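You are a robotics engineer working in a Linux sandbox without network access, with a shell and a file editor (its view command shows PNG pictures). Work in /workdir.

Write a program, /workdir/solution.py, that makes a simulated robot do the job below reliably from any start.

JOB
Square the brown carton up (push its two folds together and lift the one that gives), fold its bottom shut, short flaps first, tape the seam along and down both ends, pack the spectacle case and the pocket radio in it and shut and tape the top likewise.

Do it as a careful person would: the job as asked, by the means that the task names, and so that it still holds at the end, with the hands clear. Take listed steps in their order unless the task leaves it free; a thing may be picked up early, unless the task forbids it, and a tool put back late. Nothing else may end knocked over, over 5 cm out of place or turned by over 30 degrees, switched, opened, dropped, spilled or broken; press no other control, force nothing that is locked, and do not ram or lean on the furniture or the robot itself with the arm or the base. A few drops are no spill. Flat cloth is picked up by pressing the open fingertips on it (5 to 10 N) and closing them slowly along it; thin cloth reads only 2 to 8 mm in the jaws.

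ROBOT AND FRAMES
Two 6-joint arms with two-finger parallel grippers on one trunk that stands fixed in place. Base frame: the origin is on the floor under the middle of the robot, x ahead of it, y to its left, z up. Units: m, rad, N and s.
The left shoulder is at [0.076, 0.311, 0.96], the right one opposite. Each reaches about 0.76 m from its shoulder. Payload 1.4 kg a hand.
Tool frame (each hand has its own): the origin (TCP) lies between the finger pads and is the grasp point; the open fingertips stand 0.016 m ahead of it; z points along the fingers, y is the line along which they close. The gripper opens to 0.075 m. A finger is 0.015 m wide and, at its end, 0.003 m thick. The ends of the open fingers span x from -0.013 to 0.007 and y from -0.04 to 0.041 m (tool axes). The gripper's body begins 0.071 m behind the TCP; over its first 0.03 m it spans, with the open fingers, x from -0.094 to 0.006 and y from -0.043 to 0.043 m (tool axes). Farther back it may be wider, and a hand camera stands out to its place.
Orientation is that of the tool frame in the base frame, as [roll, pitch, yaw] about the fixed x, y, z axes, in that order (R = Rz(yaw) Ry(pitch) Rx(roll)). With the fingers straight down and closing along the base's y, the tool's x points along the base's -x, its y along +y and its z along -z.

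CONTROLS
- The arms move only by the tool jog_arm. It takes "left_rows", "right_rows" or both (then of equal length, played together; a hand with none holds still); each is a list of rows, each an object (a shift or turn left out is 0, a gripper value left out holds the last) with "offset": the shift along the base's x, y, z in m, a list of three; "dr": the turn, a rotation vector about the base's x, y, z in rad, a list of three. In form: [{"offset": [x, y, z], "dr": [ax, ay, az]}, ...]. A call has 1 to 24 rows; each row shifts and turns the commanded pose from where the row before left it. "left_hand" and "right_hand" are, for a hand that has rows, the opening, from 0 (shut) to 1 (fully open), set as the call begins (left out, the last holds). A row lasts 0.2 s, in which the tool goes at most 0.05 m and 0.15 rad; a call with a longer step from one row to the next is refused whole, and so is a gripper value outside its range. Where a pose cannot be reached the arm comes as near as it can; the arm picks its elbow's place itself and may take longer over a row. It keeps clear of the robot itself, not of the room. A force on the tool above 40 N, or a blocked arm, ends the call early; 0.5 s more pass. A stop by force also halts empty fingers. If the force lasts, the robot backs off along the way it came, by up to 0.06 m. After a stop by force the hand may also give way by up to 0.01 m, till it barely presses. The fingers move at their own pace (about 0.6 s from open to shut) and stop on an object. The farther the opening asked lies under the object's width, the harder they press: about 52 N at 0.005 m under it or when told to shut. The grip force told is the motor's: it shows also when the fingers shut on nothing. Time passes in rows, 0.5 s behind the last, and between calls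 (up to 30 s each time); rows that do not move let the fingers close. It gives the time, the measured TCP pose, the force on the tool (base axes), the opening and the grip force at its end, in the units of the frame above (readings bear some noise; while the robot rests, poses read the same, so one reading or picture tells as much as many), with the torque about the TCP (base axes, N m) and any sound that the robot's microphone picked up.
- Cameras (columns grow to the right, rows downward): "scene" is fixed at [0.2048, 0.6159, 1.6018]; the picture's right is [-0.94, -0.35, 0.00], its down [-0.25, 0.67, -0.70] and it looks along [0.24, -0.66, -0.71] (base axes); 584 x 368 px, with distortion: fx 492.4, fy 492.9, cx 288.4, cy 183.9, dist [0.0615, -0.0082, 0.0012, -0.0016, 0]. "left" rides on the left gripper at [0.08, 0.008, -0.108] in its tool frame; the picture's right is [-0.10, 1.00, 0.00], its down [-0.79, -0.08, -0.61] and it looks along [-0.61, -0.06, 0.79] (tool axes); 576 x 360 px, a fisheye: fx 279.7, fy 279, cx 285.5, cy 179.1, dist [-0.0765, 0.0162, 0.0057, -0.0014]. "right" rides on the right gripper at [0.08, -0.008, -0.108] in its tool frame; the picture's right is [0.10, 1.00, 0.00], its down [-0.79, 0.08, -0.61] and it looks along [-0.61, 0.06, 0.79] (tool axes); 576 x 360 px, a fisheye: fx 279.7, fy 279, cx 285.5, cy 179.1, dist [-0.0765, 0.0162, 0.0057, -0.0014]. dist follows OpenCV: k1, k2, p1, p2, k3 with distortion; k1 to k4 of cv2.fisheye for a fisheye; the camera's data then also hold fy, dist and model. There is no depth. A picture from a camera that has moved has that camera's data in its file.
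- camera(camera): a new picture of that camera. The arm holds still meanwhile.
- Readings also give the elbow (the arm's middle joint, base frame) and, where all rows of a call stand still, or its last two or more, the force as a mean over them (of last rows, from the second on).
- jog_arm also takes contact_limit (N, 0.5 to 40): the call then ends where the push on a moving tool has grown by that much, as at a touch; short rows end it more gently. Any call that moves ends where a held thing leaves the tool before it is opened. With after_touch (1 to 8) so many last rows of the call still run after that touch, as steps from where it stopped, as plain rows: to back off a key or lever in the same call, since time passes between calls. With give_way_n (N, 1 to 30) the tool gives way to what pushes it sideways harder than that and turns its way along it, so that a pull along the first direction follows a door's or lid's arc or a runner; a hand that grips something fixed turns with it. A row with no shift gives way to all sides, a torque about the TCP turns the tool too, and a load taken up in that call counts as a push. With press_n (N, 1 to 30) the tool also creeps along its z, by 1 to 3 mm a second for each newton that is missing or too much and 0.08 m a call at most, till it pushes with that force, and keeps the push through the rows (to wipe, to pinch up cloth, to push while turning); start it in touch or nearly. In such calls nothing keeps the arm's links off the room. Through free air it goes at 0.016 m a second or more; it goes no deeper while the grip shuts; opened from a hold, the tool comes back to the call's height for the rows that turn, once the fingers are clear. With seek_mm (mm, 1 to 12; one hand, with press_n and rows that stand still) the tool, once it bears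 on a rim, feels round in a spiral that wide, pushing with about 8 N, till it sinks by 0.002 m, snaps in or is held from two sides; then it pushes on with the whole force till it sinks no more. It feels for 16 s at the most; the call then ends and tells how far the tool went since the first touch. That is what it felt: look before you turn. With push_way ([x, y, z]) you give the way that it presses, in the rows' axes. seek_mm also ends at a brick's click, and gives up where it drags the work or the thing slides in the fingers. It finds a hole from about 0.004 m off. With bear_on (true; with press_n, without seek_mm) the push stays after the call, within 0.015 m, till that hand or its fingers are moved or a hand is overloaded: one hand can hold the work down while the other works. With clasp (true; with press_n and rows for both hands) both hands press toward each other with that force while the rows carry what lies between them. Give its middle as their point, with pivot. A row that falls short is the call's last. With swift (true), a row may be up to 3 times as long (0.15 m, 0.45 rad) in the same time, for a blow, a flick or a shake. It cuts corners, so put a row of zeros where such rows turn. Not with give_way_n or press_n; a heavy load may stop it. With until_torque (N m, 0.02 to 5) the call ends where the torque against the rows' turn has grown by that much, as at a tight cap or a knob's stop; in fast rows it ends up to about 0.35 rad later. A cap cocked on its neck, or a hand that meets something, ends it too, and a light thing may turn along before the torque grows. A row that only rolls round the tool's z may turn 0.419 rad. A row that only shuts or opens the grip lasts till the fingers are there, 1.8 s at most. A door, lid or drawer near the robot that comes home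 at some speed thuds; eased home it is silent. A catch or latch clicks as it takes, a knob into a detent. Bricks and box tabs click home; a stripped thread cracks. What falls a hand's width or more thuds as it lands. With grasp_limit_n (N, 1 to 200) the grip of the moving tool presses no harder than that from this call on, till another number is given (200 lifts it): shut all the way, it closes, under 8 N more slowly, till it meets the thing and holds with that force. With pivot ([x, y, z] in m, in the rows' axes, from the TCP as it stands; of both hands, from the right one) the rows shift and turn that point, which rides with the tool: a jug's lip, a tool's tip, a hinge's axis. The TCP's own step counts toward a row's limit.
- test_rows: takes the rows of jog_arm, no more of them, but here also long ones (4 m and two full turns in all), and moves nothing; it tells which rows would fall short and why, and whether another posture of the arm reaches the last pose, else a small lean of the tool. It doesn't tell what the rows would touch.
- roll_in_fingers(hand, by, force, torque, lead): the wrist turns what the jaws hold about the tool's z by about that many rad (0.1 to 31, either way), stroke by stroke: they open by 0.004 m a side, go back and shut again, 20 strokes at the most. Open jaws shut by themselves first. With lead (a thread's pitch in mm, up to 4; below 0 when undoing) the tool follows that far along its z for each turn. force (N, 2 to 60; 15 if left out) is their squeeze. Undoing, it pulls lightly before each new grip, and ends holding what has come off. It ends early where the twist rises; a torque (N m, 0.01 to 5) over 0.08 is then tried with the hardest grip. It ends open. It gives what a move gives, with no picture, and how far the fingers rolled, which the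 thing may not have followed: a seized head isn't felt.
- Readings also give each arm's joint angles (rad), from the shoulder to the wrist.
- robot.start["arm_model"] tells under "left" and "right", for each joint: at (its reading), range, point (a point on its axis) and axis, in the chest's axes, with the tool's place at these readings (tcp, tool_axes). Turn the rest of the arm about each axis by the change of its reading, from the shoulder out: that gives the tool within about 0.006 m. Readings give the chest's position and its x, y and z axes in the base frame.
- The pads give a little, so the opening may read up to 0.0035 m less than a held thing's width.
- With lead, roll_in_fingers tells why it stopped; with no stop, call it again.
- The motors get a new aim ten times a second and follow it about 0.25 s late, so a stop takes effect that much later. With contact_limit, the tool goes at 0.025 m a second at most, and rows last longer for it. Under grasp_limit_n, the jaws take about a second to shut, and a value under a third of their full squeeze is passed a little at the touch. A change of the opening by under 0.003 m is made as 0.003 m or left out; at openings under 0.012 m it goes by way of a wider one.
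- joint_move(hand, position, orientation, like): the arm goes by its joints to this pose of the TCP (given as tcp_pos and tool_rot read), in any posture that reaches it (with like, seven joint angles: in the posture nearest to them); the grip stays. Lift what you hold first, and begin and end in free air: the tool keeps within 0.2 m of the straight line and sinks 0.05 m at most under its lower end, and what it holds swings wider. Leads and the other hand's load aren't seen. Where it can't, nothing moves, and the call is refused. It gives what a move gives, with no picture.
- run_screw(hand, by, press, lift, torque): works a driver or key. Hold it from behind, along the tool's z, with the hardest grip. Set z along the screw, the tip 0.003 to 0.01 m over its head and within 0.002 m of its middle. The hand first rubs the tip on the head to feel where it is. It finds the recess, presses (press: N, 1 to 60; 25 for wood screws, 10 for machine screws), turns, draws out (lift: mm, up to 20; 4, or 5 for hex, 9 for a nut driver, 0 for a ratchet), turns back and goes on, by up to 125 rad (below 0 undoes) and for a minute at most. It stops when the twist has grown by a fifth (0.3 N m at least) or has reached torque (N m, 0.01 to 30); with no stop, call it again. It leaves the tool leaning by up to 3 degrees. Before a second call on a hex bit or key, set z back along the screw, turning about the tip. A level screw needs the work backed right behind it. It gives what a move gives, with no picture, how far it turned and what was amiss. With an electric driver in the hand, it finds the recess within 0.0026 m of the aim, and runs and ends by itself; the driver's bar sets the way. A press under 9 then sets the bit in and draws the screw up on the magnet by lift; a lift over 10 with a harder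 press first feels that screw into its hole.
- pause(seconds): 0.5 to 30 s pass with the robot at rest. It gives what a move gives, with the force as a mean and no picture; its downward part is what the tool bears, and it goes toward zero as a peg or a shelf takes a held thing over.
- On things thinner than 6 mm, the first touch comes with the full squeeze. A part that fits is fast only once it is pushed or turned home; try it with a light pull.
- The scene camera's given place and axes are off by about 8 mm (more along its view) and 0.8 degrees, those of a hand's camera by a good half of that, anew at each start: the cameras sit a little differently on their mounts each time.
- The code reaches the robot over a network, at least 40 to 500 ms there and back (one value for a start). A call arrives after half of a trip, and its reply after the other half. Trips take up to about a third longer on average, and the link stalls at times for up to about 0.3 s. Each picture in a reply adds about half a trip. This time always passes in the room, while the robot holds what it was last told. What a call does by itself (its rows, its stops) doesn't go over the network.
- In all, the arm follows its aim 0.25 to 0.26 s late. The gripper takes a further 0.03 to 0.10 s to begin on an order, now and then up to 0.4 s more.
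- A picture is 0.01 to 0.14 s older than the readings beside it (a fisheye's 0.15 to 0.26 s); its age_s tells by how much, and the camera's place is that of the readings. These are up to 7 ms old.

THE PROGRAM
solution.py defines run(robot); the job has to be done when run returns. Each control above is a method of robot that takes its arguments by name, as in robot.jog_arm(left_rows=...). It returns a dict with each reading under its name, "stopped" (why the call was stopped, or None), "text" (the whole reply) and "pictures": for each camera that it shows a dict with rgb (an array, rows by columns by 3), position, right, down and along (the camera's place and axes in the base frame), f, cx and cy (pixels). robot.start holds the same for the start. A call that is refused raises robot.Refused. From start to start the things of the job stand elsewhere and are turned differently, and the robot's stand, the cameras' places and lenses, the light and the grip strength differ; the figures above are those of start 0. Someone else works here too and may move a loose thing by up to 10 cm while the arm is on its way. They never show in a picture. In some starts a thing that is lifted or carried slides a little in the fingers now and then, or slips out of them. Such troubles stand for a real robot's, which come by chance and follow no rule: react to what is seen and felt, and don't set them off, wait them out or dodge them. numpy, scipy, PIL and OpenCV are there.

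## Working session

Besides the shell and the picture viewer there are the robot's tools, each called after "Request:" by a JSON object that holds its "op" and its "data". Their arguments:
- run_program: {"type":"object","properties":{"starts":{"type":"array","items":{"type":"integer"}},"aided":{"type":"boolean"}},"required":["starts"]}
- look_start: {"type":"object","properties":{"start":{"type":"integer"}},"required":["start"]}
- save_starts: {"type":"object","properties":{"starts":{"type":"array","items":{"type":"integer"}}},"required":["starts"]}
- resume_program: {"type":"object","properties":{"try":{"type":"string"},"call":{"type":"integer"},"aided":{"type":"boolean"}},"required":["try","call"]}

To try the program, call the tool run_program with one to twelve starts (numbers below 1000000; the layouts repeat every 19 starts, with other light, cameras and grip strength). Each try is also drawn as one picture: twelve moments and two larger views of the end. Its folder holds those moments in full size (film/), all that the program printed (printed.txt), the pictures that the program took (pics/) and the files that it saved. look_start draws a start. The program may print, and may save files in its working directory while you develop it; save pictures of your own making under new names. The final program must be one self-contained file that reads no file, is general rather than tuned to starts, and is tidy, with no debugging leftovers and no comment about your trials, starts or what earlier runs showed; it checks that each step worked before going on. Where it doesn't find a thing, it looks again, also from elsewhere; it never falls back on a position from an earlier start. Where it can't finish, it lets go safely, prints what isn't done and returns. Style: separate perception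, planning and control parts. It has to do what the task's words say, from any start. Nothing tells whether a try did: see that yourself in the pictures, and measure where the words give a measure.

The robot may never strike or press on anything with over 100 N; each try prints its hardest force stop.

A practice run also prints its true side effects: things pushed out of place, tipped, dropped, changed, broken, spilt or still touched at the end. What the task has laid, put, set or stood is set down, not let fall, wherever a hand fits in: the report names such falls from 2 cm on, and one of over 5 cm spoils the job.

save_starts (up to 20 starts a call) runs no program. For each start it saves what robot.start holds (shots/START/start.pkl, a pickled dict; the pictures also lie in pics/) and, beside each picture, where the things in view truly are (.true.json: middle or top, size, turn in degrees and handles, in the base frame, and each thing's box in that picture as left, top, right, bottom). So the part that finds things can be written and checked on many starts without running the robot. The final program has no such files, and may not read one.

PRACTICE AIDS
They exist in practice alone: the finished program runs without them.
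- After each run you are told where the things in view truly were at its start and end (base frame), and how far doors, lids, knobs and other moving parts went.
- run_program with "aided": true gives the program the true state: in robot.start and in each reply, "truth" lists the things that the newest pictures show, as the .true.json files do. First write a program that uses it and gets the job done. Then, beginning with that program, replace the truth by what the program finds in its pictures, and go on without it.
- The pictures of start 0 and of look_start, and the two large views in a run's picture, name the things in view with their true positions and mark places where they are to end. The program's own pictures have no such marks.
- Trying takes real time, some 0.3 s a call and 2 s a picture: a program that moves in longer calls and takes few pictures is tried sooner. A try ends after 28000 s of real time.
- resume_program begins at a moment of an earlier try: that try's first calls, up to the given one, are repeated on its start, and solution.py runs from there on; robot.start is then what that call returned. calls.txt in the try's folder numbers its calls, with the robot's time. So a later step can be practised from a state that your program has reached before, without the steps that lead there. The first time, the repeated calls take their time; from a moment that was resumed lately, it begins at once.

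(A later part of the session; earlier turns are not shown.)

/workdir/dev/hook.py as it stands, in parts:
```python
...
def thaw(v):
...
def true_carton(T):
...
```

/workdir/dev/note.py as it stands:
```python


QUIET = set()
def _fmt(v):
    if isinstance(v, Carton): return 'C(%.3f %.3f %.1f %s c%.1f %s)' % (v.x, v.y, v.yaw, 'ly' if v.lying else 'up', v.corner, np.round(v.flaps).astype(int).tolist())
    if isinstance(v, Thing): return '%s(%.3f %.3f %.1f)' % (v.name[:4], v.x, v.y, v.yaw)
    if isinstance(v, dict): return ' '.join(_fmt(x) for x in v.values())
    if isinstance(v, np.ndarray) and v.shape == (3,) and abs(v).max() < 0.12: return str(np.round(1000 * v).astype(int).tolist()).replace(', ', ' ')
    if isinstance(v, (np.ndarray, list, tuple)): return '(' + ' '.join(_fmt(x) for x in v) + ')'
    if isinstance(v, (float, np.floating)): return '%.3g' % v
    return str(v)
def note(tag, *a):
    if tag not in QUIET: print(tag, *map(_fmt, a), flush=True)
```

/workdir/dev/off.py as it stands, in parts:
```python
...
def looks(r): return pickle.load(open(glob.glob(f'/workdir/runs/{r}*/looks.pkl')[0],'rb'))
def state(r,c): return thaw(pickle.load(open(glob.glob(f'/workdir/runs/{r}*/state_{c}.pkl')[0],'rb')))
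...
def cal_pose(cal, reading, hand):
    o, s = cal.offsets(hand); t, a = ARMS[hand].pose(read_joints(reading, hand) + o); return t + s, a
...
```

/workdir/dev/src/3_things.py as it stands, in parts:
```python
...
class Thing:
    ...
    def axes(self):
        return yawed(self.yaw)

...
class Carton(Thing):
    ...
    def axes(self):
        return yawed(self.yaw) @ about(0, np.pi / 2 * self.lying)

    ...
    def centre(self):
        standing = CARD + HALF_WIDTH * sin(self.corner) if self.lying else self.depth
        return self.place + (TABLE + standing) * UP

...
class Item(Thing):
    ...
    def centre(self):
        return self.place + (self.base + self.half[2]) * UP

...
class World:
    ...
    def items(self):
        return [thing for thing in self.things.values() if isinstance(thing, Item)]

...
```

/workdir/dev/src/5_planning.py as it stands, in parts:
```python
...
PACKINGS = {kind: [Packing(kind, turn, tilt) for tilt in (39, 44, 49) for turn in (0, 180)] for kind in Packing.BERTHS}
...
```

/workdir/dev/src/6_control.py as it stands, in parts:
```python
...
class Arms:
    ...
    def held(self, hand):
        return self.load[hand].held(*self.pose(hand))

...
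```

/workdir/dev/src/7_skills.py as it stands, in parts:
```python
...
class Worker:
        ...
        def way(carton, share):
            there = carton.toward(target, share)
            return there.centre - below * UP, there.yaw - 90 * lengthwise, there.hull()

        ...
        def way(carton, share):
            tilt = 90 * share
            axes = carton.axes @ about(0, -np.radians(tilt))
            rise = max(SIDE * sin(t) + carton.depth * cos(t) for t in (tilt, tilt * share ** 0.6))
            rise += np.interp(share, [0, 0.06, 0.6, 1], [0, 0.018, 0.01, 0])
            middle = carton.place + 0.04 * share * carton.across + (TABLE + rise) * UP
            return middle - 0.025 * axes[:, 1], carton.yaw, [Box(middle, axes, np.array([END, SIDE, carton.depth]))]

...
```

```bash
cd /workdir/dev/src; sed -n 321,620p 7_skills.py
```

```text
        strokes, axes = self.approach(Carton.name, plan, 0.0)
        carton = self.world.carton
        full = full_bend(carton, strokes)
        self.arms.reach({hand: aim(hand, 0, 0.012) for hand in strokes}, within=0.004)
        bends = [0, *np.linspace(0, full, 2 + int(full / 11)), full + 2]
        for first, last in zip(bends, bends[1:]):
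            errors = self.arms.sweep(lambda bend: {hand: aim(hand, bend) for hand in strokes}, np.linspace(first, last, 4)[1:])
            for hand, stroke in strokes.items():
                self.arms.learn(hand, errors[hand] * UP * stroke.holds(carton, last))
                reached = min(last, full_bend(carton, {hand: stroke}))
                back = [aim(hand, bend, 0.001).moved(0.012 * UP) for bend in np.linspace(reached, reached / 3, 10)]
                rise = (carton.centre[2] + 0.142 - back[-1].point[2]) * UP - 0.025 * back[-1].axes[:, 2] * [1, 1, 0]
                self.holding[hand] = back + [back[-1].moved(rise)]
            lag = max(errors[hand] @ stroke.touch(carton, last)[1] for hand, stroke in strokes.items())
            note('fold', last, lag * 1000, *errors.values(), *(self.arms.reading[hand + '_force'] for hand in strokes))
            if lag > 0.015:
                raise Trouble('a flap does not fold')
        self.world.put(carton.folded({stroke.wall: stroke.angle for stroke in strokes.values()}))

    def crease(self, wall):
        """Bends a long flap in so far that it stays over the short flaps' edges."""
        def plan(carton):
            creasing = Creasing(carton, wall).choose_slant(self.world.surroundings(), self.arms.spheres('right'))
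            return {'left': creasing.aim(carton.flaps[wall], 0.06)}, creasing.slant

        arms, slant = self.arms, self.approach(Carton.name, plan, Creasing.GAP)
        creasing, start = Creasing(self.world.carton, wall, slant), self.world.carton.flaps[wall]
        arms.reach({'left': creasing.aim(start, 0.045)}, within=0.004)
        arms.reach({'left': creasing.aim(start)}, 0.012, 0.004)
        arms.grip('left', 0.0, 7, grasp_limit_n=40)
        note('crease', 0, arms.gap('left'))
        self.feel_pinch('flap')
        angles = np.linspace(start, Creasing.DEEPEST, 7)
        for first, last in zip(angles, [*angles[1:], angles[-1]]):
            errors = arms.track(lambda angle: {'left': creasing.aim(angle, force=-3 * cos(angle) * UP)},
                                np.linspace(first, last, 4)[1:])
            lag = np.degrees(norm(turn_between(arms.pose('left')[1], creasing.aim(last).axes)))
            note('crease', last, arms.gap('left'), errors, lag, arms.reading['left_force'])
        arms.wait(4)
        note('peek', 'creased')
        arms.sweep(lambda angle: {'left': creasing.aim(angle)}, np.linspace(Creasing.DEEPEST, Creasing.RESTING, 6))
        arms.grip('left', 0.02, grasp_limit_n=200)
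        arms.send({'left': [creasing.aim(Creasing.RESTING, back) for back in (0.01, 0.06)]})
        self.world.put(self.world.carton.folded({wall: Creasing.RESTING}))

    def let_go(self, *hands):
        """Takes the hands off what they hold, back the way they came."""
        self.arms.send({hand: self.holding.pop(hand) for hand in hands})

    # ------------------------------------------------------------------------------------------- taking and laying down
    def pick_up(self, hand, grasp, thing, skewed):
        """Grips a thing from close before it, in a grasp or a skewed form of it, and lifts it a little."""
        self.arms.reach({hand: skewed.on(thing)}, 0.012, 0.004)
        self.arms.grip(hand, 0.0, 8, grasp_limit_n=thing.SQUEEZE)
        note('gap', self.arms.gap(hand))
        if not self.arms.grips(hand, thing):
            raise Trouble(f'the {thing.name} is not in the fingers as it should be')
        self.arms.load[hand], self.taken[hand] = grasp, thing
        self.slipped.discard(thing.name)
        del self.world.things[thing.name]
        self.arms.track(lambda up: {hand: skewed.on(thing, up)}, [0, 0.015, 0.03], 0.01)

    def take(self, hand, grasp, rise):
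        """Goes to a thing, grips it and lifts it. Gives the thing as it lay."""
        def plan(thing):
            skewed = grasp.skewed(hand, thing, self.world.obstacles(thing.name))[0]
            return {hand: skewed.before(thing)}, skewed

        skewed, thing = self.approach(grasp.kind.name, plan, grasp.opening), self.world.things[grasp.kind.name]
        self.arms.reach({hand: skewed.before(thing, 0.05)})
        self.pick_up(hand, grasp, thing, skewed)
        self.arms.send({hand: [skewed.on(thing, rise)]})
        return thing

    def lay(self, hand, thing, grasp):
        """Lowers the thing in the hand on to its place from a little above that, and opens the fingers."""
        self.arms.reach({hand: grasp.on(thing, 0.015)}, 0.012, 0.004)
        self.arms.send({hand: [grasp.on(thing), grasp.on(thing, 0, -thing.WEIGHT * UP)]}, 0.005)
        self.arms.load[hand] = None
        self.arms.send({hand: [grasp.on(thing, -0.002)]}, 0.005)
        self.arms.grip(hand, thing.width + (0.03 if isinstance(thing, Gun) else 0.01))
        self.world.put(thing)
        self.arms.send({hand: [grasp.on(thing, 0.01), grasp.on(thing, 0.08)]}, 0.015)

    def lay_back(self, hand):
        """Lays the thing in the hand down where it was taken."""
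        thing = self.taken[hand]
        grasp = self.arms.load[hand].skewed(hand, thing, self.world.obstacles())[0]
        self.go({hand: grasp.on(thing, 0.08)})
        self.lay(hand, thing, grasp)

    def move_gun(self, plan, *places):
        """Carries the tape gun low over the table, in a grasp that also suits these places, to where a plan has it."""
        if self.arms.load['right']:
            self.lay_back('right')
        carrying = carrying_for([self.check(Gun.name), *places], self.world)
        gun = self.take('right', carrying, 0.03)
        target, start = plan(gun, carrying), self.arms.aim['right']
        skew = turn_between(carrying.on(gun).axes, start.axes)

        def aims_at(share):
            tcp, axes = carrying.on(gun.toward(target, share), 0.03).pose()
            return {'right': Aim(tcp, turned(skew * (1 - share)) @ axes, at=ZERO)}

        self.arms.track(aims_at, np.linspace(0, 1, 9))
        self.lay('right', target, carrying)
        if self.check(Gun.name).apart(target) > 0.03:
            raise Trouble('the tape gun does not lie where it should')

    def slide_tray(self, target):
        """Pinches the tray's rim and slides the tray to a place, with what is in it."""
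        def plan(tray):
            pinch = pinch_for([tray, target], self.world)[0]
            return {'left': pinch.on(tray, 0.09)}, pinch

        arms, pinch = self.arms, self.approach(Tray.name, plan, RIM_PINCHES[0].opening)
        tray = self.world.things[Tray.name]
        arms.reach({'left': pinch.on(tray, 0.025)})
        arms.send({'left': [pinch.on(tray, 0.004), pinch.on(tray, 0, -3 * UP)]}, 0.006)
        arms.grip('left', 0.0, 7, grasp_limit_n=200)
        note('rim', arms.gap('left'), arms.point('left', pinch.on(tray).at) - tray.centre)
        self.feel_pinch('rim')
        for item in self.world.items:
            self.world.put(tray.carries(item, target), item)
        self.world.put(target, tray)
        for first, last in pairwise([*np.linspace(0, 1, 2 + int(tray.apart(target) / 0.025)), 1]):
            errors = arms.track(lambda share: {'left': pinch.on(tray.toward(target, share))},
                                np.linspace(first, last, 4)[1:], feel=UP)
            note('slide', last, errors, arms.gap('left'), arms.reading['left_force'])
        arms.grip('left', 0.02)
        arms.send({'left': [pinch.on(target, 0.01), pinch.on(target, 0.09)]}, 0.015)

    def stand_in_carton(self):
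        """Stands the item in the left hand in its place in the carton."""
        packing, grasp = self.packing, self.arms.load['left']
        self.approach(Carton.name, lambda carton: ({'left': grasp.on(packing.way(carton)[0])}, None), None)
        over, within, there = packing.way(self.world.carton)
        for aim in (grasp.on(over), grasp.on(within), grasp.on(there, 0.055)):
            self.arms.reach({'left': aim}, within=0.004)
        self.set_down(over, within, there)

    def set_down(self, over, within, there):
        """Lays the item in the left hand down in the carton, and takes the hand out along a packing's way."""
        grasp = self.arms.load['left']
        self.lay('left', there, grasp)
        self.world.put(replace(there, lean=0.0), *there.fallen())
        self.arms.send({'left': [grasp.on(within), grasp.on(over)]})

    def stand_anew(self, item):
        """Takes an item that has fallen into the carton up again, and stands it there."""
        carton, boxes = self.world.carton, self.world.surroundings(item.name)
        self.slipped.discard(item.name)
        self.packing = packing = max(PACKINGS[type(item)], key=lambda packing: packing.ease(packing.way(carton), boxes))
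        grasp, (over, within, there) = packing.grasp, packing.way(carton)
        lying = packing.retaking(item, carton)
        self.stand_by('right', carton)
        self.go({'left': grasp.on(over)}, item.width + 0.016)
        for aim in (grasp.on(over), grasp.on(within), grasp.on(lying, 0.055)):
            self.arms.reach({'left': aim}, within=0.004)
        self.pick_up('left', grasp, lying, grasp)
        self.set_down(over, within, there)

    def draw_to_berth(self, item):
        """Draws an item that lies in the carton to its berth under a fingertip."""
        hand, aim = drawing_for(item, self.world.carton, self.world.surroundings(item.name))
        self.stand_by(OTHER[hand], self.world.carton)
        self.go({hand: aim(0).moved(0.14 * UP)}, 0.0)
        for up in (0.14, 0.07, 0.012):
            self.arms.reach({hand: aim(0).moved(up * UP)}, within=0.005)
        for share in (0, 0.25, 0.5, 0.75, 1, 1):
            self.arms.track(lambda _: {hand: aim(share).moved(ZERO, -4 * UP)}, range(2), 0.008, UP)
        self.arms.send({hand: [aim(1).moved(up * UP) for up in (0, 0.02, 0.14)]})
        self.world.put(item, *item.fallen())

    # --------------------------------------------------------------------------------------------------------- taping
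    def sight_gun(self):
        """Holds the tape gun beyond the carton's right end and looks how it sits in the fingers."""
        carton = self.world.carton
        self.go({'right': Seam(carton, self.arms.load['right']).rolling(0.19, 0.05, 80)})
        for back, aside, up in ((0.08, 0.0, 0.2), (0.05, -0.08, 0.16), (0.12, 0.05, 0.25)):
            eye = carton.top - back * carton.along + aside * carton.across + up * UP
            target = carton.top + 0.17 * carton.along + 0.1 * UP
            self.go({'left': viewpoint('left', target, eye, self.world.obstacles(), self.arms.spheres('right'))}, OPEN)
            if self.eyes.locate_load('right', self.eyes.shoot(('left', 'scene'))):
                return
        raise Trouble('the tape gun is not to be seen in the fingers')

    def press_shut(self):
        """Presses both long flaps down with the left hand's open fingers, and keeps them there."""
        self.approach(Carton.name, lambda carton: ({'left': Seam(carton).pressing(0.075)}, None), 0.05)
        arms, carton, seam = self.arms, self.world.carton, Seam(self.world.carton)
        arms.reach({'left': seam.pressing(0.055)})
        for up, force in ((0.04, 1), (0.025, 5), (0.007, 8)):
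            arms.send({'left': [seam.pressing(up, -force * UP)] * 2}, 0.01)
        error = arms.send({'left': [seam.pressing(0.003, 1.5 * seam.along - 11 * UP).bearable('left', 0.095)]})['left']
        note('pressing', error @ seam.carton.axes)
        self.holding['left'] = [seam.pressing(0, -4 * UP), seam.pressing(0.02), seam.pressing(0.03).moved(-0.04 * seam.along)]
        self.world.put(carton.folded(dict.fromkeys(range(4), 90)), carton)
        if abs(error[2]) > 0.012:
            raise Trouble('the long flaps do not shut')

    def stick_tape(self, roller):
        """Sticks the tape low on the right end wall and draws it up, so that it is heard to come off the roll."""
        along, wall, low = roller.seam.along, Seam.WALL, Seam.LOW
        roller.roll((0.18, 0.03, 80), (0.17, -0.02, 80), step=0.02)
        for push in (4.5, 5.5, 6.5):
            roller.roll_each([(place, low, 80) for place in (0.155, 0.145, 0.135)], step=0.02)
            sounds = roller.roll_each([(wall, low, 80, -force) for force in (2, 3.5, push)], feel=along, step=0.007)
            sounds += roller.roll_each([(wall, up, 80, -push, 1) for up in (-0.035, -0.022)], feel=along)
            if 'rip' in sounds.rpartition('snap')[2]:
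                return
            roller.roll((wall, -0.022, 80), (0.155, -0.022, 80))
        raise Trouble('the tape does not stick')

    def start_tape(self, roller):
        """Takes the roller over the carton's right edge, higher if it hangs on that."""
        wall, over, felt, bias, sounds = Seam.WALL, Seam.OVER, roller.felt, self.arms.bias['right'], ''
        stations = [(wall, -0.015, 80, -4.5, 1), (wall, -0.006, 80, -2, 1), (wall, 0.005, 80, -1, 1),
                    (0.119, over + 0.001, 80, -1, 1), (0.11, over, 80, -1, 0), (0.104, over, 80, -1, -2),
                    (0.1, over, 80, -1, -4)]
        for attempt in range(3):
            roller.felt, self.arms.bias['right'] = felt + 0.008 * attempt * UP, bias
            sounds += roller.roll(*stations[2 * bool(attempt):], feel=UP)
            if roller.error @ roller.seam.along < 0.008:
                return sounds + roller.roll_each([(place, over, 79, -1, -6) for place in (0.085, 0.07)], feel=UP)
        raise Trouble('the roller does not get over the first edge')

    def run_tape(self, roller):
        """Draws the tape along the seam; the left hand makes way and holds the carton down from the side."""
        seam, over = roller.seam, Seam.OVER
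        steadying = Seam(self.world.carton, seam.grasp).steadying(self.world.surroundings())
        self.let_go('left')
        self.go({'left': steadying.moved(seam.aside)}, 0.0)
        dips = ((0.06, 70), (0.045, 61), (0.03, 52), (0.005, 45), (-0.02, 40), (-0.045, 37), (-0.07, 35))
        sounds = roller.roll_each([(place, over, dip, -1, -7) for place, dip in dips], feel=UP)
        self.arms.reach({'left': steadying.moved(0.02 * UP)}, within=0.01)
        self.arms.send({'left': [steadying.moved(ZERO, -force * UP).bearable('left', 0.095) for force in (2, 10)]}, 0.01)
        self.holding['left'] = [steadying, steadying.moved(0.02 * UP), steadying.moved(seam.aside + 0.02 * UP)]
        sounds += roller.roll((-0.088, over, 33, -1, -5), feel=UP)
        return sounds + roller.roll((-0.105, over, 31, -1, -5), (-0.11, over, 30, -1, -2), feel=UP, heed=0)

    def end_tape(self, roller):
        """Takes the roller over the carton's left edge, further if it hangs on that, and down the end wall."""
        along, sounds = roller.seam.along, ''
        for _ in range(3):
            sounds += roller.roll((-0.122, 0.011, 30, -1, -1), (-0.132, 0.003, 29, -1, -1), (-0.131, -0.014, 28, 0, -1),
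                                  feel=UP, heed=0)
            if roller.error[2] < 0.012:
                pushes = ((-0.016, 3), (-0.018, 4.5), (-0.025, 4.5), (-0.035, 4.5))
                return sounds + roller.roll_each([(-Seam.WALL, up, 28, push, -1) for up, push in pushes], feel=along)
            roller.felt = roller.felt - 0.008 * along
        raise Trouble('the roller does not get over the second edge')

    def cut_tape(self, roller):
        """Tilts the tape gun on the left end wall till its blade cuts the tape, and takes it just off the wall."""
        wall, low = Seam.WALL, Seam.LOW
        stations = [(low, 28, 4.5), *((low, dip, 3.5) for dip in (36, 44, 52, 58)), (low + 0.012, 60, 2), (-0.02, 62, 1)]
        for up, dip, push in stations:
            if 'snap' in roller.roll((-wall, up, dip, push, -1), feel=roller.seam.along):
                roller.roll((-wall, up, dip), (-wall - 0.012, up, dip))
                return
        if 'snap' not in roller.roll((-wall, up, dip), (-0.15, -0.04, 60), (-0.16, 0.02, 60)):
            raise Trouble('the tape is not cut')

    def tape(self):
        """Draws tape from the gun in the right hand up the carton's right end, along its seam and down its left end."""
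        self.sight_gun()
        self.press_shut()
        roller = Roller(self.arms, Seam(self.world.carton, self.arms.load['right']))
        self.stick_tape(roller)
        sounds = self.start_tape(roller) + self.run_tape(roller) + self.end_tape(roller)
        self.cut_tape(roller)
        self.tape_laid = 'snap' not in sounds
        self.let_go('left')
        roller.roll((-0.15, -0.02, 50), (-0.15, 0.05, 50))
        if not self.tape_laid:
            raise Trouble('the tape has parted on the way')

    def is_taped(self):
        """Looks whether the flaps stay shut and tape covers the whole seam."""
        for offset in ((-0.17, 0.2, 0.24), (-0.08, 0.14, 0.3)):
            for hand in HANDS:
                self.go({hand: self.lookout(hand, self.world.carton, offset)})
            views = self.eyes.shoot()
            if self.eyes.locate(Carton.name, views):
                seen, taped = taped_spots([self.eyes.calibration.correct(view) for view in views], self.world.carton)
                note('taped', ''.join('T' if t else 'x' if s else '.' for s, t in zip(seen, taped)))
                if min(self.world.carton.flaps[NEAR:]) > 75 and taped.sum() >= max(seen.sum() - 1, 8):
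                    return True
        return False
```

```bash
cd /workdir/dev/src; cat 8_job.py; cat ../hook.py
```

```text
# ======================================================================================================================
# The job
# ======================================================================================================================
class Job(Worker):
    """The steps of the job, made of the skills. Each step goes on from the state that the things are found in."""
    TRIES = 4

    def __init__(self, robot):
        super().__init__(robot)
        self.gun_home, self.tray_home, self.prisings = None, None, 0

    def open_up(self):
        """Gets the flat carton's folds apart; each time with the fingertips held in another way."""
        for _ in range(3):
            target = squaring_place(self.world)
            if target.apart(self.world.carton) < 0.01:
                break
            self.drag(target)
            self.check(Carton.name)
        self.prisings += 1
        self.prise(min(19 + self.prisings, 23), Squaring.PRISING_ATTITUDES[(self.prisings - 1) % 3])

    def square_up(self):
        for _ in range(6):
            corner = self.world.carton.corner
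            if corner > 86:
                return
            self.open_up() if corner < 6.5 else self.erect(4)
            self.check(Carton.name)
        raise Trouble('the carton does not stay square')

    def stand_up(self, place):
        if self.world.carton.lying:
            target = place(replace(self.world.carton, lying=False), self.world)
            self.move_carton(lambda carton, world: upending_place(carton, world, target))
            self.upend(target)
            if self.check(Carton.name).lying:
                raise Trouble('the carton does not stand')

    def move_carton(self, place, tolerance=0.02):
        """Slides the carton to the place that a plan gives for it, unless it is there."""
        target = place(self.world.carton, self.world)
        for within in (tolerance, 0.03, 0.03):
            if self.world.carton.apart(target) < within:
                return
            self.empty_hands()
            self.shift(target)
            self.check(Carton.name)

    def fold_long_flaps(self):
        """Creases each long flap by itself, then folds both right down together so that they stay half shut."""
        for wall in (FAR, NEAR):
            if self.world.carton.flaps[wall] < 20:
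                self.stand_by('right', self.world.carton)
                self.crease(wall)
        if min(self.check(Carton.name).flaps[NEAR:]) < 20:
            raise Trouble('a long flap springs back up')
        self.move_carton(taping_place)
        self.fold({'left': Stroke(FAR, -0.003, 90), 'right': Stroke(NEAR, 0.003, 90)})
        self.arms.wait(4)
        note('peek', 'held')
        self.let_go(*HANDS)
        self.world.put(self.world.carton.folded({NEAR: 50, FAR: 50}), self.world.carton.folded({NEAR: 30, FAR: 30}))
        if min(self.check(Carton.name).flaps[NEAR:]) < 42:
            raise Trouble('the long flaps do not stay folded')

    def fold_bottom(self):
        if max(self.world.carton.flaps[NEAR:]) < 20:
            self.move_carton(folding_place)
            self.fold(*({'left': Stroke(LEFT, side, 154), 'right': Stroke(RIGHT, side, 154)} for side in (-0.04, 0)))
            self.arms.wait(8)
            note('peek', 'held')
            self.let_go(*HANDS)
            self.world.put(self.world.carton.folded({LEFT: 90, RIGHT: 90}))
        self.fold_long_flaps()

    def fold_top(self):
        if max(self.world.carton.flaps[NEAR:]) < 20:
            self.move_carton(folding_place)
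            self.fold(*({'left': Stroke(LEFT, side, 157), 'right': Stroke(RIGHT, -0.033, 106, 6)} for side in (-0.04, 0)))
            self.arms.wait(8)
            note('peek', 'held')
            self.let_go('left')
            self.world.put(self.world.carton.folded({LEFT: 92}))
            self.crease(FAR)
            self.let_go('right')
            self.world.put(self.world.carton.folded({RIGHT: 90}))
        self.fold_long_flaps()

    def park_gun(self):
        """Turns the tape gun on the table so that it can be taken for taping."""
        def plan(gun, carrying):
            if self.gun_home is None:
                self.gun_home, self.world.reserved = gun, gun.hull()
            return parking_place(gun, carrying, self.world.carton, self.world)

        self.move_gun(plan)

    def return_gun(self):
        if self.gun_home:
            self.move_gun(lambda gun, carrying: resting_place(self.gun_home, carrying, self.world), self.gun_home)

    def seal(self):
        if not self.tape_laid:
            self.move_carton(lambda carton, world: taping_place(carton, world, 0.3), 0.01)
            if not self.arms.load['right']:
                self.take('right', TAPING, 0.1)
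            self.tape()
        self.empty_hands()
        taped, self.tape_laid = self.is_taped(), False
        if not taped:
            raise Trouble('the seam is not seen to be taped')

    def turn_over(self):
        if not self.world.carton.lying:
            self.move_carton(tipping_place)
            self.tip_over()
            if not self.check(Carton.name).lying:
                raise Trouble('the carton does not lie on its side')

    def move_tray(self, target):
        for within in (0.001, 0.025, 0.025):
            if self.world.things[Tray.name].apart(target) < within:
                return
            self.slide_tray(target)
            self.check(Tray.name)
        raise Trouble('the tray does not get to its place')

    def make_room(self):
        """Slides the tray aside if it is in the way of the work."""
        tray, target = self.world.things[Tray.name], tray_place(self.world)
        if target is not tray:
            self.tray_home = self.tray_home or tray
            self.move_tray(target)
            for item in self.world.items:
                self.check(item.name)

    def return_tray(self):
        if self.tray_home:
            self.world.reserved = self.tray_home.hull()
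            self.move_carton(clear_place)
            self.stand_by('right', self.world.carton)
            self.move_tray(self.tray_home)

    def berth(self, name):
        """Sees to it that an item lies in the carton where it should. Gives it."""
        for drawings_left in (2, 1, 0):
            item = self.inspect(name)
            if not self.world.carton.holds(item):
                raise Trouble(f'the {name} is not in the carton')
            if is_berthed(item, self.world.carton) or not drawings_left:
                return item
            self.draw_to_berth(item)

    def pack(self, name):
        if name in self.world.things and self.world.otherwise[name]:
            self.check(name)
        if name in self.world.things and not self.world.carton.holds(self.world.things[name]):
            self.move_carton(lambda carton, world: packing_place(carton, world, 0.4))
            self.stand_by('right', self.world.carton)
            self.packing = packing_for(self.world.things[name], self.world.carton, self.world.surroundings(name))
            self.take('left', self.packing.grasp, 0.08)
        if self.arms.load['left']:
            self.stand_in_carton()
        item = self.berth(name)
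        if name in self.slipped:
            self.stand_anew(item)
            self.berth(name)
        del self.world.things[name]

    def empty_hands(self):
        for hand in HANDS:
            if self.arms.load[hand]:
                self.lay_back(hand)

    def clear_hands(self):
        """Takes the hands back to where they began."""
        self.go({hand: Aim(*read_pose(self.arms.robot.start, hand), at=ZERO) for hand in HANDS}, OPEN)

    def steps(self):
        return [('finding the things', self.survey),
                ('making room', self.make_room),
                ('squaring the carton up', self.square_up),
                ('standing it bottom up', lambda: self.stand_up(folding_place)),
                ('folding the bottom shut', self.fold_bottom),
                ('laying the tape gun ready', self.park_gun),
                ('taping the bottom', self.seal),
                ('turning the carton over', self.turn_over),
                ('standing it on its bottom', lambda: self.stand_up(packing_place)),
                ('packing the spectacle case', lambda: self.pack(Case.name)),
                ('packing the pocket radio', lambda: self.pack(Radio.name)),
                ('folding the top shut', self.fold_top),
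                ('taping the top', self.seal),
                ('putting the tape gun back', self.return_gun),
                ('putting the tray back', self.return_tray),
                ('taking the hands clear', self.clear_hands)]

    def persist(self, step):
        """Does a step; where it goes wrong, frees the hands, looks again and tries anew. Tells whether it got done."""
        for attempt in range(self.TRIES):
            try:
                if attempt:
                    self.recover()
                    if Carton.name in self.world.things:
                        self.check(Carton.name)
                step()
                return True
            except Trouble as trouble:
                note('TROUBLE', trouble)
                print(f'Trouble: {trouble}.')
        return False

    def give_up(self):
        """Lets go safely and leaves the tape gun and the tray where they belong."""
        for step in (self.recover, self.empty_hands, self.return_gun, self.return_tray, self.clear_hands):
            self.persist(step)


def run(robot):
    job = Job(robot)
    steps = job.steps()
    for number, (name, step) in enumerate(steps):
        note('STEP', name)
        if not job.persist(step):
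            job.give_up()
            print('Not done: ' + '; '.join(name for name, _ in steps[number:]) + '.')
            return
    print('The carton is packed and taped.')


# ---- dev hook: truth log, saved state
import pickle, base64, zlib, traceback, sys, time, dataclasses, os
CALL = [0]; NO = [0]; TRUTH = {}; SHOTS = []; LOG = []; STOP = None; RESUME = None; JOB = [None]
def freeze(v):
    if isinstance(v, type): return ('@t', v.__name__)
    if isinstance(v, Packing): return ('@p', v.kind.__name__, PACKINGS[v.kind].index(v))
    if dataclasses.is_dataclass(v): return ('@d', type(v).__name__, {f.name: freeze(getattr(v, f.name)) for f in dataclasses.fields(v)})
    if isinstance(v, (World, Calibration)): return ('@o', type(v).__name__, freeze(vars(v)))
    if isinstance(v, (Stroke, Box)): return ('@s', tuple(v), type(v).__name__)
    if isinstance(v, dict): return {k: freeze(x) for k, x in v.items()}
    if isinstance(v, (list, tuple)): return type(v)(freeze(x) for x in v)
    return v.copy() if isinstance(v, np.ndarray) else v
def thaw(v):
    if isinstance(v, tuple) and v and isinstance(v[0], str):
        if v[0] == '@t': return globals()[v[1]]
        if v[0] == '@p': return PACKINGS[globals()[v[1]]][v[2]]
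        if v[0] == '@s': return globals()[v[2]](*v[1])
        if v[0] == '@d':
            K = globals()[v[1]]; return K(**{k: thaw(x) for k, x in v[2].items() if k in {f.name for f in dataclasses.fields(K)}})
        if v[0] == '@o':
            o = globals()[v[1]](); vars(o).update(thaw(v[2])); return o
    if isinstance(v, dict): return {k: thaw(x) for k, x in v.items()}
    if isinstance(v, (list, tuple)): return type(v)(thaw(x) for x in v)
    return v
def true_carton(T):
    W = {n.split()[2]: t for n, t in T.items() if n.endswith('wall')}; C = {k: np.array(t['centre']) for k, t in W.items()}
    f = T.get('brown carton'); o = {}
    if f: C['front'] = np.array(f['centre']); o['yaw'] = f['yaw']; o['tilt'] = f['tilt']
    for k in ('left', 'right', 'back'):
        if k in W: o['corner'] = W[k]['now'] if k != 'back' else 180 - W[k]['now']; break
    for a, b in (('front', 'back'), ('left', 'right')):
        if a in C and b in C: o['c'] = (C[a] + C[b]) / 2
    if 'c' not in o and f and f['tilt'] < 3 and 'corner' in o: o['c'] = C['front'] + 0.075 * cos(o['corner']) * heading(f['yaw'])
    if 'left' in C and 'right' in C: o['yaw'] = bearing(C['right'] - C['left']); o['roll'] = np.degrees(np.arcsin(unit(C['right'] - C['left'])[2]))
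    o['flaps'] = ' '.join(m[0] + ':' + '/'.join('%.0f' % T[n]['now'] if n in T else '-' for n in ('brown carton %s %s flap' % (w, m) for w in ('left', 'right', 'front', 'back'))) for m in ('bottom', 'top'))
    return o
def true_other(T, name):
    n = {'tape gun': 'red tape gun', 'tray': 'lost property tray'}.get(name, name)
    if n not in T: return None
    t = T[n]; c = np.array(t['centre'])
    if name == 'tape gun': c = c + yawed(t['yaw']) @ [-0.075, -0.018, 0]
    return dict(c=c, yaw=t['yaw'] + 90 * (name in ('spectacle case', 'tray')), tilt=t['tilt'])
def versus(thing, T):
    o = true_carton(T) if thing.name == 'carton' else true_other(T, thing.name)
    if not o or not T: return ''
    s = 'ERR'
    if 'c' in o: s += ' %.0f %.0f' % tuple(1000 * (thing.place - o['c'])[:2]) + ' z%.3f' % o['c'][2]
    if 'yaw' in o: s += ' y%.1f' % wrap(thing.yaw - o['yaw'], 180)
    if 'tilt' in o: s += ' t%d' % o['tilt']
    if 'corner' in o: s += ' c=%.0f' % o['corner']
    return s + ' ' + o.get('flaps', '')
_call, _view, _locate, _shoot, _survey = Arms.call, Eyes.view, Eyes.locate, Eyes.shoot, Eyes.survey
def call_(self, control, **a):
    CALL[0] += 1; r = _call(self, control, **a)
    if control == 'camera': TRUTH.update({t['name']: t for t in r.get('truth', [])})
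    if r.get('stopped') or any('out of reach' in k for k in r): both('  #%d STOP' % CALL[0], str(r.get('stopped'))[:150], [k[:5] + str(r[k])[:90] for k in r if 'out of reach' in k])
    if r.get('heard') and str(r['heard']).replace('rip', '').replace('snap', '').strip(', '): both('  #%d heard' % CALL[0], str(r['heard'])[:60])
    return r
def view_(self, name, picture, reading):
    v = _view(self, name, picture, reading)
    v.raw = dict(name=name, call=CALL[0] if reading is not self.arms.robot.start else 0, lens={k: x for k, x in picture.items() if k != 'rgb'}, tint=v.tint,
                 reading={k: x for k, x in reading.items() if k not in ('pictures', 'text', 'truth', 'arm_model')}, shapes={h: hand_spheres(reading[h + '_finger_gap']) for h in HANDS})
    return v
def shoot_(self, *a, **k):
    TRUTH.clear(); return _shoot(self, *a, **k)
def dump():
    pickle.dump(LOG, open('looks.pkl', 'wb'))
def locate_(self, name, views, *a, **k):
    LOG.append(dict(name=name, call=CALL[0], views=[v.raw for v in views], world=freeze(self.world), cal=freeze(self.calibration), truth=dict(TRUTH), args=freeze((a, k)),
                    by=[sys._getframe(i).f_code.co_name for i in (1, 2, 3)])); dump()
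    SEEN.clear(); ok = _locate(self, name, views, *a, **k)
    NO[0] += not ok
    (both if not ok and NO[0] < 7 or 'look' not in QUIET else lambda *a: print(*a, file=DETAIL, flush=True))('  #%d look' % CALL[0], 'ok' if ok else 'NO', *SEEN, _fmt(self.world.things[name]), versus(self.world.things[name], TRUTH))
    return ok
_load = Eyes.locate_load
def load_(self, hand, views):
    LOG.append(dict(name='load', call=CALL[0], views=[v.raw for v in views], world=freeze(self.world), cal=freeze(self.calibration), truth=dict(TRUTH), hand=hand, load=freeze(self.arms.load[hand]), by=[sys._getframe(i).f_code.co_name for i in (1, 2, 3)])); dump()
    return _load(self, hand, views)
Eyes.locate_load = load_
def survey_(self, views):
    ok = _survey(self, views); print('  #%d survey' % CALL[0], ok, *[n[:4] + ' ' + versus(t, TRUTH).split(' b:')[0] for n, t in self.world.things.items() if n != 'leaflet']); return ok
Arms.call, Eyes.view, Eyes.locate, Eyes.shoot, Eyes.survey = call_, view_, locate_, shoot_, survey_
def both(*a): print(*a); print(*a, file=DETAIL, flush=True)
TROUBLES = []; MOST = 3
SEEN = []; _note = note
def note(tag, *a):
    if tag == 'locate': SEEN.append(','.join('%.2f/%.1f' % (s.agreement, 1000 * s.doubt) for s in a[1]))
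    elif tag == 'TROUBLE':
        both('#%d TROUBLE' % CALL[0], [f.name for f in traceback.extract_tb(a[0].__traceback__)[1:] if f.name not in ('<lambda>', 'follow', 'send', 'sweep', 'track')]); TROUBLES.append(1)
        if len(TROUBLES) >= MOST: raise KeyboardInterrupt
    elif tag in QUIET: print(tag, *map(_fmt, a), file=DETAIL, flush=True)
    else: _note(tag, *a)
    if tag == 'STEP':
        j = JOB[0]; print('#%d t=%.0f' % (CALL[0], j.arms.reading['time']), a[0], file=DETAIL)
        pickle.dump(dict(call=CALL[0], step=a[0], job=freeze({k: v for k, v in vars(j).items() if k not in ('arms', 'eyes')}), tints=j.eyes.tints,
                         arms=freeze({k: v for k, v in vars(j.arms).items() if k not in ('robot', 'reading')})), open('state_%d.pkl' % CALL[0], 'wb'))
        print('#%d %s' % (CALL[0], a[0][:12]), end=' ')
        if STOP and a[0].startswith(STOP): raise KeyboardInterrupt
QUIET |= {'drag', 'rim', 'place', 'slide', 'upend', 'clasp', 'crease', 'fold', 'roll', 'attitude', 'survey', 'STEP', 'steadying', 'packing for', 'look', 'gap', 'pressing', 'strokes', 'upending', 'creasing', 'peek', 'squaring place', 'folding place', 'taping place', 'tipping place', 'parking place', 'packing place'}
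DETAIL = open('detail.txt', 'w') if 'OFFLINE' not in globals() else open(os.devnull, 'w')
_init, _steps, _run = Job.__init__, Job.steps, run
def init_(self, robot):
    _init(self, robot); JOB[0] = self
    if RESUME:
        S = pickle.loads(zlib.decompress(base64.b64decode(RESUME))); CALL[0] = S['call']
        vars(self).update(thaw(S['job'])); vars(self.arms).update(thaw(S['arms'])); self.eyes = Eyes(self.arms, self.world); self.eyes.tints = S['tints']; self.first = S['step']
        for n in self.world.things: self.world.otherwise.setdefault(n, ())
def steps_(self):
    L = _steps(self); first = vars(self).pop('first', None)
    return L[[s[0] for s in L].index(first):] if first else L
Job.__init__, Job.steps = init_, steps_
def run(robot):
    t = time.process_time()
    try: _run(robot)
    except KeyboardInterrupt: pass
    except Exception as e: print('#%d FAIL' % CALL[0], repr(e), [f.name + ':%d' % f.lineno for f in traceback.extract_tb(e.__traceback__)[2:]])
    print('end #%d t=%.0f cpu=%.0f' % (CALL[0], JOB[0].arms.reading['time'], time.process_time() - t))
```

```bash
cd /workdir/runs/096_start83; awk '/^#417/,/^#5[0-9][0-9] t=/' detail.txt | cut -c1-260 | head -40; sed -n '420,440p' calls.txt | cut -c1-200
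```

```text
#417 t=635 packing the spectacle case
packing for (-0.24 -1.02 0.35 -1.79 0.55 -1.89)
packing for (-0.23 -1.41 0.47 -1.75 0.2 -1.96)
place packing_place 0.97 (0.417 -0.115 -55.1) 0.874
packing for (0.32 -1.41 0.47 -1.75 0.2 -1.96)
  #423 look ok 0.86/9.7 spec(0.569 0.235 -50.5) ERR -5 5 z0.757 y-0.5 t0 
gap 0.0552
  #434 look ok 0.34/5.8 0.91/4.7 C(0.354 -0.162 -50.3 up c90.1 [-1, 4, 1, -4]) ERR -1 -1 z0.782 y3.2 t90 c=87 b:94/93/90/90 t:0/-0/0/0
  #439 look NO 0.45/5.0 0.40/5.2 C(0.354 -0.162 -50.3 up c90.1 [-1, 4, 1, -4]) ERR 51 40 z0.784 y-0.4 t98 c=87 b:94/93/-/90 t:0/-0/0/0
  #444 look NO 0.30/5.8 0.49/5.1 C(0.354 -0.162 -50.3 up c90.1 [-1, 4, 1, -4]) ERR 51 40 z0.784 y-0.4 t98 c=87 b:94/93/90/90 t:0/-0/0/0
  #449 look NO 0.44/5.2 0.43/5.1 C(0.354 -0.162 -50.3 up c90.1 [-1, 4, 1, -4]) ERR 51 41 z0.784 y-0.6 t98 c=87 b:94/93/90/90 t:0/-0/0/0
  #454 look ok 0.59/5.1 0.28/5.2 C(0.281 -0.201 -49.7 up c90.1 [2, -5, -3, -11]) ERR -22 2 z0.784 y0.1 t98 c=87 b:94/93/90/90 t:0/-0/0/0
  #456 STOP None ["rightrow 12 (row 12: the arm would meet the robot's body; short by 0.003 m and 0.052 rad)"]
#457 TROUBLE ['pack', 'stand_in_carton', 'approach', 'stand_by', 'go', 'travel']
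  #465 look ok 0.85/4.8 C(0.306 -0.206 -48.4 up c90.1 [-6, 0, 1, 0]) ERR -6 -3 z0.782 y0.9 t90 c=87 b:94/93/90/90 t:0/-0/0/0
  #470 look ok 0.60/5.7 0.60/5.7 C(0.307 -0.205 -49.0 up c90.1 [-8, 4, 1, 0]) ERR -5 -2 z0.782 y0.4 t90 c=87 b:94/93/-/90 t:0/-0/1/0
  #487 look ok 0.87/7.2,0.87/7.2 spec(0.342 -0.209 -50.6) ERR -5 -3 z0.781 y-1.6 t19 
STEP packing the pocket radio
#487 t=734 packing the pocket radio
packing for (-0.24 -1.02 0.35 -1.79 0.55 -1.89)
place packing_place 0.994 (0.426 -0.129 -54.9) -2.85
attitude left 1.63 (-6.45 0.295 1.01) 1.8
attitude right 2.32 (0.774 0.0256 -5.88) 1.45
  #495 look ok 0.81/4.1 C(0.302 -0.198 -50.3 up c90.2 [-3, 0, 1, 3]) ERR -7 -2 z0.782 y1.1 t90 c=87 b:-/90/-/90 t:-2/-0/1/0
clasp 0 0.114 [2 2 2] [-1 -2 3]
clasp 0 0.114 [2 0 2] [1 -1 2]
clasp 0.167 0.114 [-8 -4 2] [0 2 1]
clasp 0.333 0.114 [-3 -1 2] [0 0 2]
clasp 0.5 0.114 [1 1 2] [-2 0 1]
clasp 0.667 0.114 [-1 -2 2] [1 0 0]
clasp 0.833 0.114 [-1 -3 2] [2 -1 0]
clasp 1 0.114 [0 -1 1] [2 0 0]
clasp 1 0.114 [0 0 1] [2 0 0]
  #511 look ok 0.86/4.0,0.11/6.2 C(0.429 -0.126 -55.3 up c90.2 [-2, -1, 1, 1]) ERR -4 2 z0.782 y-0.2 t90 c=87 b:-/90/90/90 t:-2/-0/1/0
packing for (-0.23 -1.02 0.44 -1.79 0.55 -1.89)
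  #518 look ok 1.05/9.4 pock(0.494 0.173 -56.3) ERR -2 -4 z0.770 y-0.3 t0 
  #523 look ok 1.02/7.7 pock(0.492 0.176 -56.6) ERR -4 -1 z0.770 y-0.6 t0 
gap 0.0297
  #533 look ok 0.72/5.7 0.71/5.7 C(0.437 -0.131 -53.7 up c90.2 [-1, 3, -3, 4]) ERR 4 -2 z0.782 y1.4 t90 c=87 b:93/90/90/90 t:-2/-0/1/0
  #549 look ok 0.99/6.0,1.03/6.1,0.73/6.0 pock(0.429 -0.192 -49.3) ERR -2 -5 z0.773 y0.7 t0 
420 643.1 s pause
421 643.2 s camera
422 643.3 s camera
423 643.5 s camera
424 645.0 s jog_arm
425 645.9 s jog_arm
426 647.7 s jog_arm
427 655.3 s jog_arm
428 657.4 s jog_arm
429 659.3 s jog_arm
430 663.7 s jog_arm
431 664.8 s pause
432 664.9 s camera
433 665.0 s camera
434 665.2 s camera
435 668.5 s jog_arm
436 669.6 s pause
437 669.7 s camera
438 669.8 s camera
439 669.9 s camera
440 672.5 s jog_arm
```

```bash
cd /workdir; cat dev/off.py | cut -c1-220; cat dev/h_trace.py | cut -c1-250; cat dev/go.sh; cat dev/build.sh
```

```text
# offline: all src + hook helpers
import sys,glob,pickle,json,time
OFFLINE=1
for f in sorted(glob.glob('/workdir/dev/src/*.py'))+['/workdir/dev/note.py','/workdir/dev/hook.py']: exec(compile(open(f).read(),f,'exec'))
def looks(r): return pickle.load(open(glob.glob(f'/workdir/runs/{r}*/looks.pkl')[0],'rb'))
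def state(r,c): return thaw(pickle.load(open(glob.glob(f'/workdir/runs/{r}*/state_{c}.pkl')[0],'rb')))
from PIL import Image
def views_of(r, look):
    """rebuild the View objects of a logged look"""
    d = glob.glob(f'/workdir/runs/{r}*/')[0]; files = sorted(glob.glob(d + 'pics/*.png'), key=lambda f: int(os.path.basename(f).split('_')[0]))
    calls = [l.split() for l in open(d + 'calls.txt') if l.strip().endswith('camera')]; calls = [int(c[0]) for c in calls]
    files = [f for f in files if int(os.path.basename(f).split('_')[0]) > 0]
    of = dict(zip(calls[::-1], files[::-1])); cal = thaw(look['cal']); out = []
    for raw in look['views']:
        f = of[raw['call']] if raw['call'] else d + 'pics/000_%s.png' % raw['name']
        assert raw['name'] in f, (f, raw['name'], raw['call'])
        pic = dict(raw['lens'], rgb=np.array(Image.open(f).convert('RGB'))); J = {h: read_joints(raw['reading'], h) for h in HANDS}
        v = View(raw['name'], pic, J.get(raw['name']), np.vstack([ARMS[h].spheres(J[h], raw['shapes'][h]) for h in HANDS]), raw['tint']); v.raw = raw; v.file = f
        out.append(cal.correct(v))
    return out, cal
def cal_pose(cal, reading, hand):
    o, s = cal.offsets(hand); t, a = ARMS[hand].pose(read_joints(reading, hand) + o); return t + s, a
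def draw(view, things, scale=2, screens=(), reach=4):
    I = cv2.resize(view.lens['rgb'][..., ::-1], None, fx=scale, fy=scale, interpolation=cv2.INTER_CUBIC)
    for th, col in zip(things, ((255, 255, 0), (255, 0, 255), (0, 255, 255))):
        B = th.parts(); m = edge_marks(B)
        for p in view.project(mark_points(B, *m[:2])):
            if abs(p).max() < 2000: cv2.circle(I, tuple(np.round(scale * (p + .5) - .5).astype(int)), 0, col)
    if things and reach:
        for p in match_outline(view, things[0], edge_marks(core_of(things[0])), list(screens), reach).pixels: cv2.circle(I, tuple(np.round(scale * (p + .5) - .5).astype(int)), 1, (0, 255, 0))
    return I
TRACE = {'peek'}
_note2 = note
def peek(tag=''):
    j = JOB[0]; TRUTH.clear()
    for c in ('scene', 'left', 'right'): j.arms.call('camera', camera=c)
    o = true_carton(TRUTH); W = {n.split()[2]: np.array(t['centre']) for n, t in TRUTH.items() if n.endswith('wall')}
    tips = []
    if 'left' in W and 'right' in W:
        u = unit(W['right'] - W['left']); f = np.cross(UP, u); tips = [(j.arms.point(h) - W[h]) @ np.stack([u, f, UP], 1) for h in HANDS]
    print('  #%d' % CALL[0], tag, _fmt(o.get('c', ZERO)), 'yaw %.0f roll %.0f tilt %s corner %s' % (o.get('yaw', 0), o.get('roll', 0), o.get('tilt'), o.get('corner')), o['flaps'], *map(_fmt, tips),
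          *[np.round(j.arms.reading[h + '_force'], 0).astype(int).tolist() for h in HANDS])
def note(tag, *a):
    _note2(tag, *a)
    if tag in TRACE: peek(_fmt(a[0]))
#!/bin/bash
# go.sh [-s 'stop step'] [-r runs/NNN_startS/state_C.pkl] [extra hook files]: dev build
cd /workdir; : > /tmp/opt.py
while getopts "s:r:" o; do case $o in
 s) echo "STOP = '$OPTARG'" >> /tmp/opt.py;;
 r) python -c "import base64,zlib;print('RESUME =',repr(base64.b64encode(zlib.compress(open('$OPTARG','rb').read()))))" >> /tmp/opt.py;;
esac; done; shift $((OPTIND-1))
cat dev/src/*.py dev/note.py dev/hook.py /tmp/opt.py "$@" > solution.py; python -m py_compile solution.py
#!/bin/bash
# build.sh [hook files]: dev build with notes; build.sh final: strips them
cd /workdir/dev
if [ "$1" = final ]; then cat src/*.py | grep -v '^ *note(' > ../solution.py; else cat src/*.py note.py "$@" > ../solution.py; fi
```

```bash
cd /workdir; cat > /tmp/f1.py <<'E'
exec(open('dev/off.py').read())
L=looks('096_start83'); S=state('096_start83',417)
for l in L:
    if l['call'] in (423,434,439,465):
        cal=thaw(l['cal']); W=thaw(l['world']); rd=l['views'][0]['reading']; t,a=cal_pose(cal,rd,'left')
        T=l['truth']; c=T.get('spectacle case')
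        print(l['call'],'tcp',t.round(3),'gap',rd['left_finger_gap'],'F',rd['left_force'],'case true',c and (np.round(c['centre'],3),c['yaw'],c['tilt']))
        print('   carton',W.carton, 'true', {k:(np.round(v,3) if k=='c' else v) for k,v in true_carton(T).items()})
        for p in PACKINGS[Case]:
            h=p.grasp.held(t,a); print('    ',p.turn,h.centre.round(3),'tilt',np.degrees(np.arccos(h.axes[2,2])).round(1), 'aim',p.way(W.carton)[0].centre.round(3))
E
python /tmp/f1.py
```

```text
423 tcp [0.568 0.258 0.845] gap 0.075 F [0.0, 0.0, -0.2] case true (array([0.574, 0.23 , 0.757]), -140.0, 0)
   carton Carton(x=np.float64(0.4212077862056118), y=np.float64(-0.11944149089554161), yaw=np.float64(-53.77314039151844), lying=False, corner=np.float64(90.0616625305513), flaps=(np.float64(2.4392800022545225), np.float64(4.43785295196635), np.float64(1.7717839016611485), np.float64(4.1371248508945495)), shut=True) true {'yaw': np.float64(-54.31288128578439), 'tilt': 90, 'corner': 87.4, 'c': array([ 0.423, -0.118,  0.782]), 'roll': np.float64(0.0), 'flaps': 'b:-/93/90/90 t:0/-0/-1/0'}
     0 [0.544 0.287 0.837] tilt 5.6 aim [ 0.423 -0.096  0.94 ]
     180 [0.544 0.287 0.837] tilt 5.6 aim [ 0.423 -0.096  0.94 ]
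     0 [0.544 0.288 0.841] tilt 3.0 aim [ 0.423 -0.096  0.94 ]
     180 [0.544 0.288 0.841] tilt 3.0 aim [ 0.423 -0.096  0.94 ]
     0 [0.544 0.288 0.844] tilt 6.0 aim [ 0.423 -0.096  0.94 ]
     180 [0.544 0.288 0.844] tilt 6.0 aim [ 0.423 -0.096  0.94 ]
434 tcp [ 0.45  -0.126  0.945] gap 0.0519 F [0.7, -0.2, -2.1] case true (array([ 0.437, -0.098,  0.914]), -143.0, 26)
   carton Carton(x=np.float64(0.4212077862056118), y=np.float64(-0.11944149089554161), yaw=np.float64(-53.77314039151844), lying=False, corner=np.float64(90.0616625305513), flaps=(np.float64(2.4392800022545225), np.float64(4.43785295196635), np.float64(1.7717839016611485), np.float64(4.1371248508945495)), shut=True) true {'yaw': np.float64(-53.53971667682002), 'tilt': 90, 'corner': 87.4, 'c': array([ 0.354, -0.161,  0.782]), 'roll': np.float64(0.0), 'flaps': 'b:94/93/90/90 t:0/-0/0/0'}
     0 [ 0.428 -0.095  0.937] tilt 8.1 aim [ 0.423 -0.096  0.94 ]
     180 [ 0.428 -0.095  0.937] tilt 8.1 aim [ 0.423 -0.096  0.94 ]
     0 [ 0.428 -0.095  0.94 ] tilt 6.1 aim [ 0.423 -0.096  0.94 ]
     180 [ 0.428 -0.095  0.94 ] tilt 6.1 aim [ 0.423 -0.096  0.94 ]
     0 [ 0.427 -0.095  0.943] tilt 7.8 aim [ 0.423 -0.096  0.94 ]
     180 [ 0.427 -0.095  0.943] tilt 7.8 aim [ 0.423 -0.096  0.94 ]
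439 tcp [ 0.379 -0.165  0.942] gap 0.0519 F [1.2, 0.0, -0.7] case true (array([ 0.365, -0.139,  0.91 ]), -140.0, 26)
   carton Carton(x=np.float64(0.35397087515258113), y=np.float64(-0.16151047643832603), yaw=np.float64(-50.32267852256605), lying=False, corner=np.float64(90.09753085848786), flaps=(np.float64(-0.7604722983341627), np.float64(4.379909933750421), np.float64(1.0818279165049083), np.float64(-4.003005262617679)), shut=True) true {'yaw': np.float64(-49.930242747663016), 'tilt': 98, 'corner': 87.4, 'c': array([ 0.302, -0.202,  0.784]), 'roll': np.float64(6.929825045814707), 'flaps': 'b:94/93/-/90 t:0/-0/0/0'}
     0 [ 0.356 -0.136  0.933] tilt 8.0 aim [ 0.354 -0.138  0.94 ]
     180 [ 0.356 -0.136  0.933] tilt 8.0 aim [ 0.354 -0.138  0.94 ]
     0 [ 0.355 -0.136  0.937] tilt 6.3 aim [ 0.354 -0.138  0.94 ]
     180 [ 0.355 -0.136  0.937] tilt 6.3 aim [ 0.354 -0.138  0.94 ]
     0 [ 0.355 -0.136  0.94 ] tilt 8.1 aim [ 0.354 -0.138  0.94 ]
     180 [ 0.355 -0.136  0.94 ] tilt 8.1 aim [ 0.354 -0.138  0.94 ]
465 tcp [ 0.36  -0.146  0.991] gap 0.0519 F [0.2, 0.0, -1.4] case true (array([ 0.345, -0.119,  0.959]), -140.0, 26)
   carton Carton(x=np.float64(0.28090021445007646), y=np.float64(-0.2007727297740774), yaw=np.float64(-49.68419806078411), lying=False, corner=np.float64(90.09937416368236), flaps=(np.float64(1.6997338982174464), np.float64(-4.664537079978382), np.float64(-2.8697689358822585), np.float64(-10.909859844579676)), shut=True) true {'yaw': np.float64(-49.343239951689384), 'tilt': 90, 'corner': 87.4, 'c': array([ 0.312, -0.203,  0.782]), 'roll': np.float64(0.0), 'flaps': 'b:94/93/90/90 t:0/-0/0/0'}
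     0 [ 0.337 -0.117  0.982] tilt 8.2 aim [ 0.281 -0.177  0.94 ]
     180 [ 0.337 -0.117  0.982] tilt 8.2 aim [ 0.281 -0.177  0.94 ]
     0 [ 0.337 -0.117  0.986] tilt 6.6 aim [ 0.281 -0.177  0.94 ]
     180 [ 0.337 -0.117  0.986] tilt 6.6 aim [ 0.281 -0.177  0.94 ]
     0 [ 0.336 -0.117  0.989] tilt 8.4 aim [ 0.281 -0.177  0.94 ]
     180 [ 0.336 -0.117  0.989] tilt 8.4 aim [ 0.281 -0.177  0.94 ]
```

```bash
cd /workdir; cat > solution.py <<'E'
import numpy as np
def run(robot):
    r=robot.pause(seconds=0.5); print(r['left_tcp_pos'], r['left_tool_rot'], r['left_finger_gap'], r['left_grasp_force'])
    for c in ('left','scene'):
        for t in robot.camera(camera=c).get('truth',[]):
            if t['name']=='spectacle case': print(c,t['centre'],t['yaw'],t['tilt'])
E
```

```text
(no output)
```

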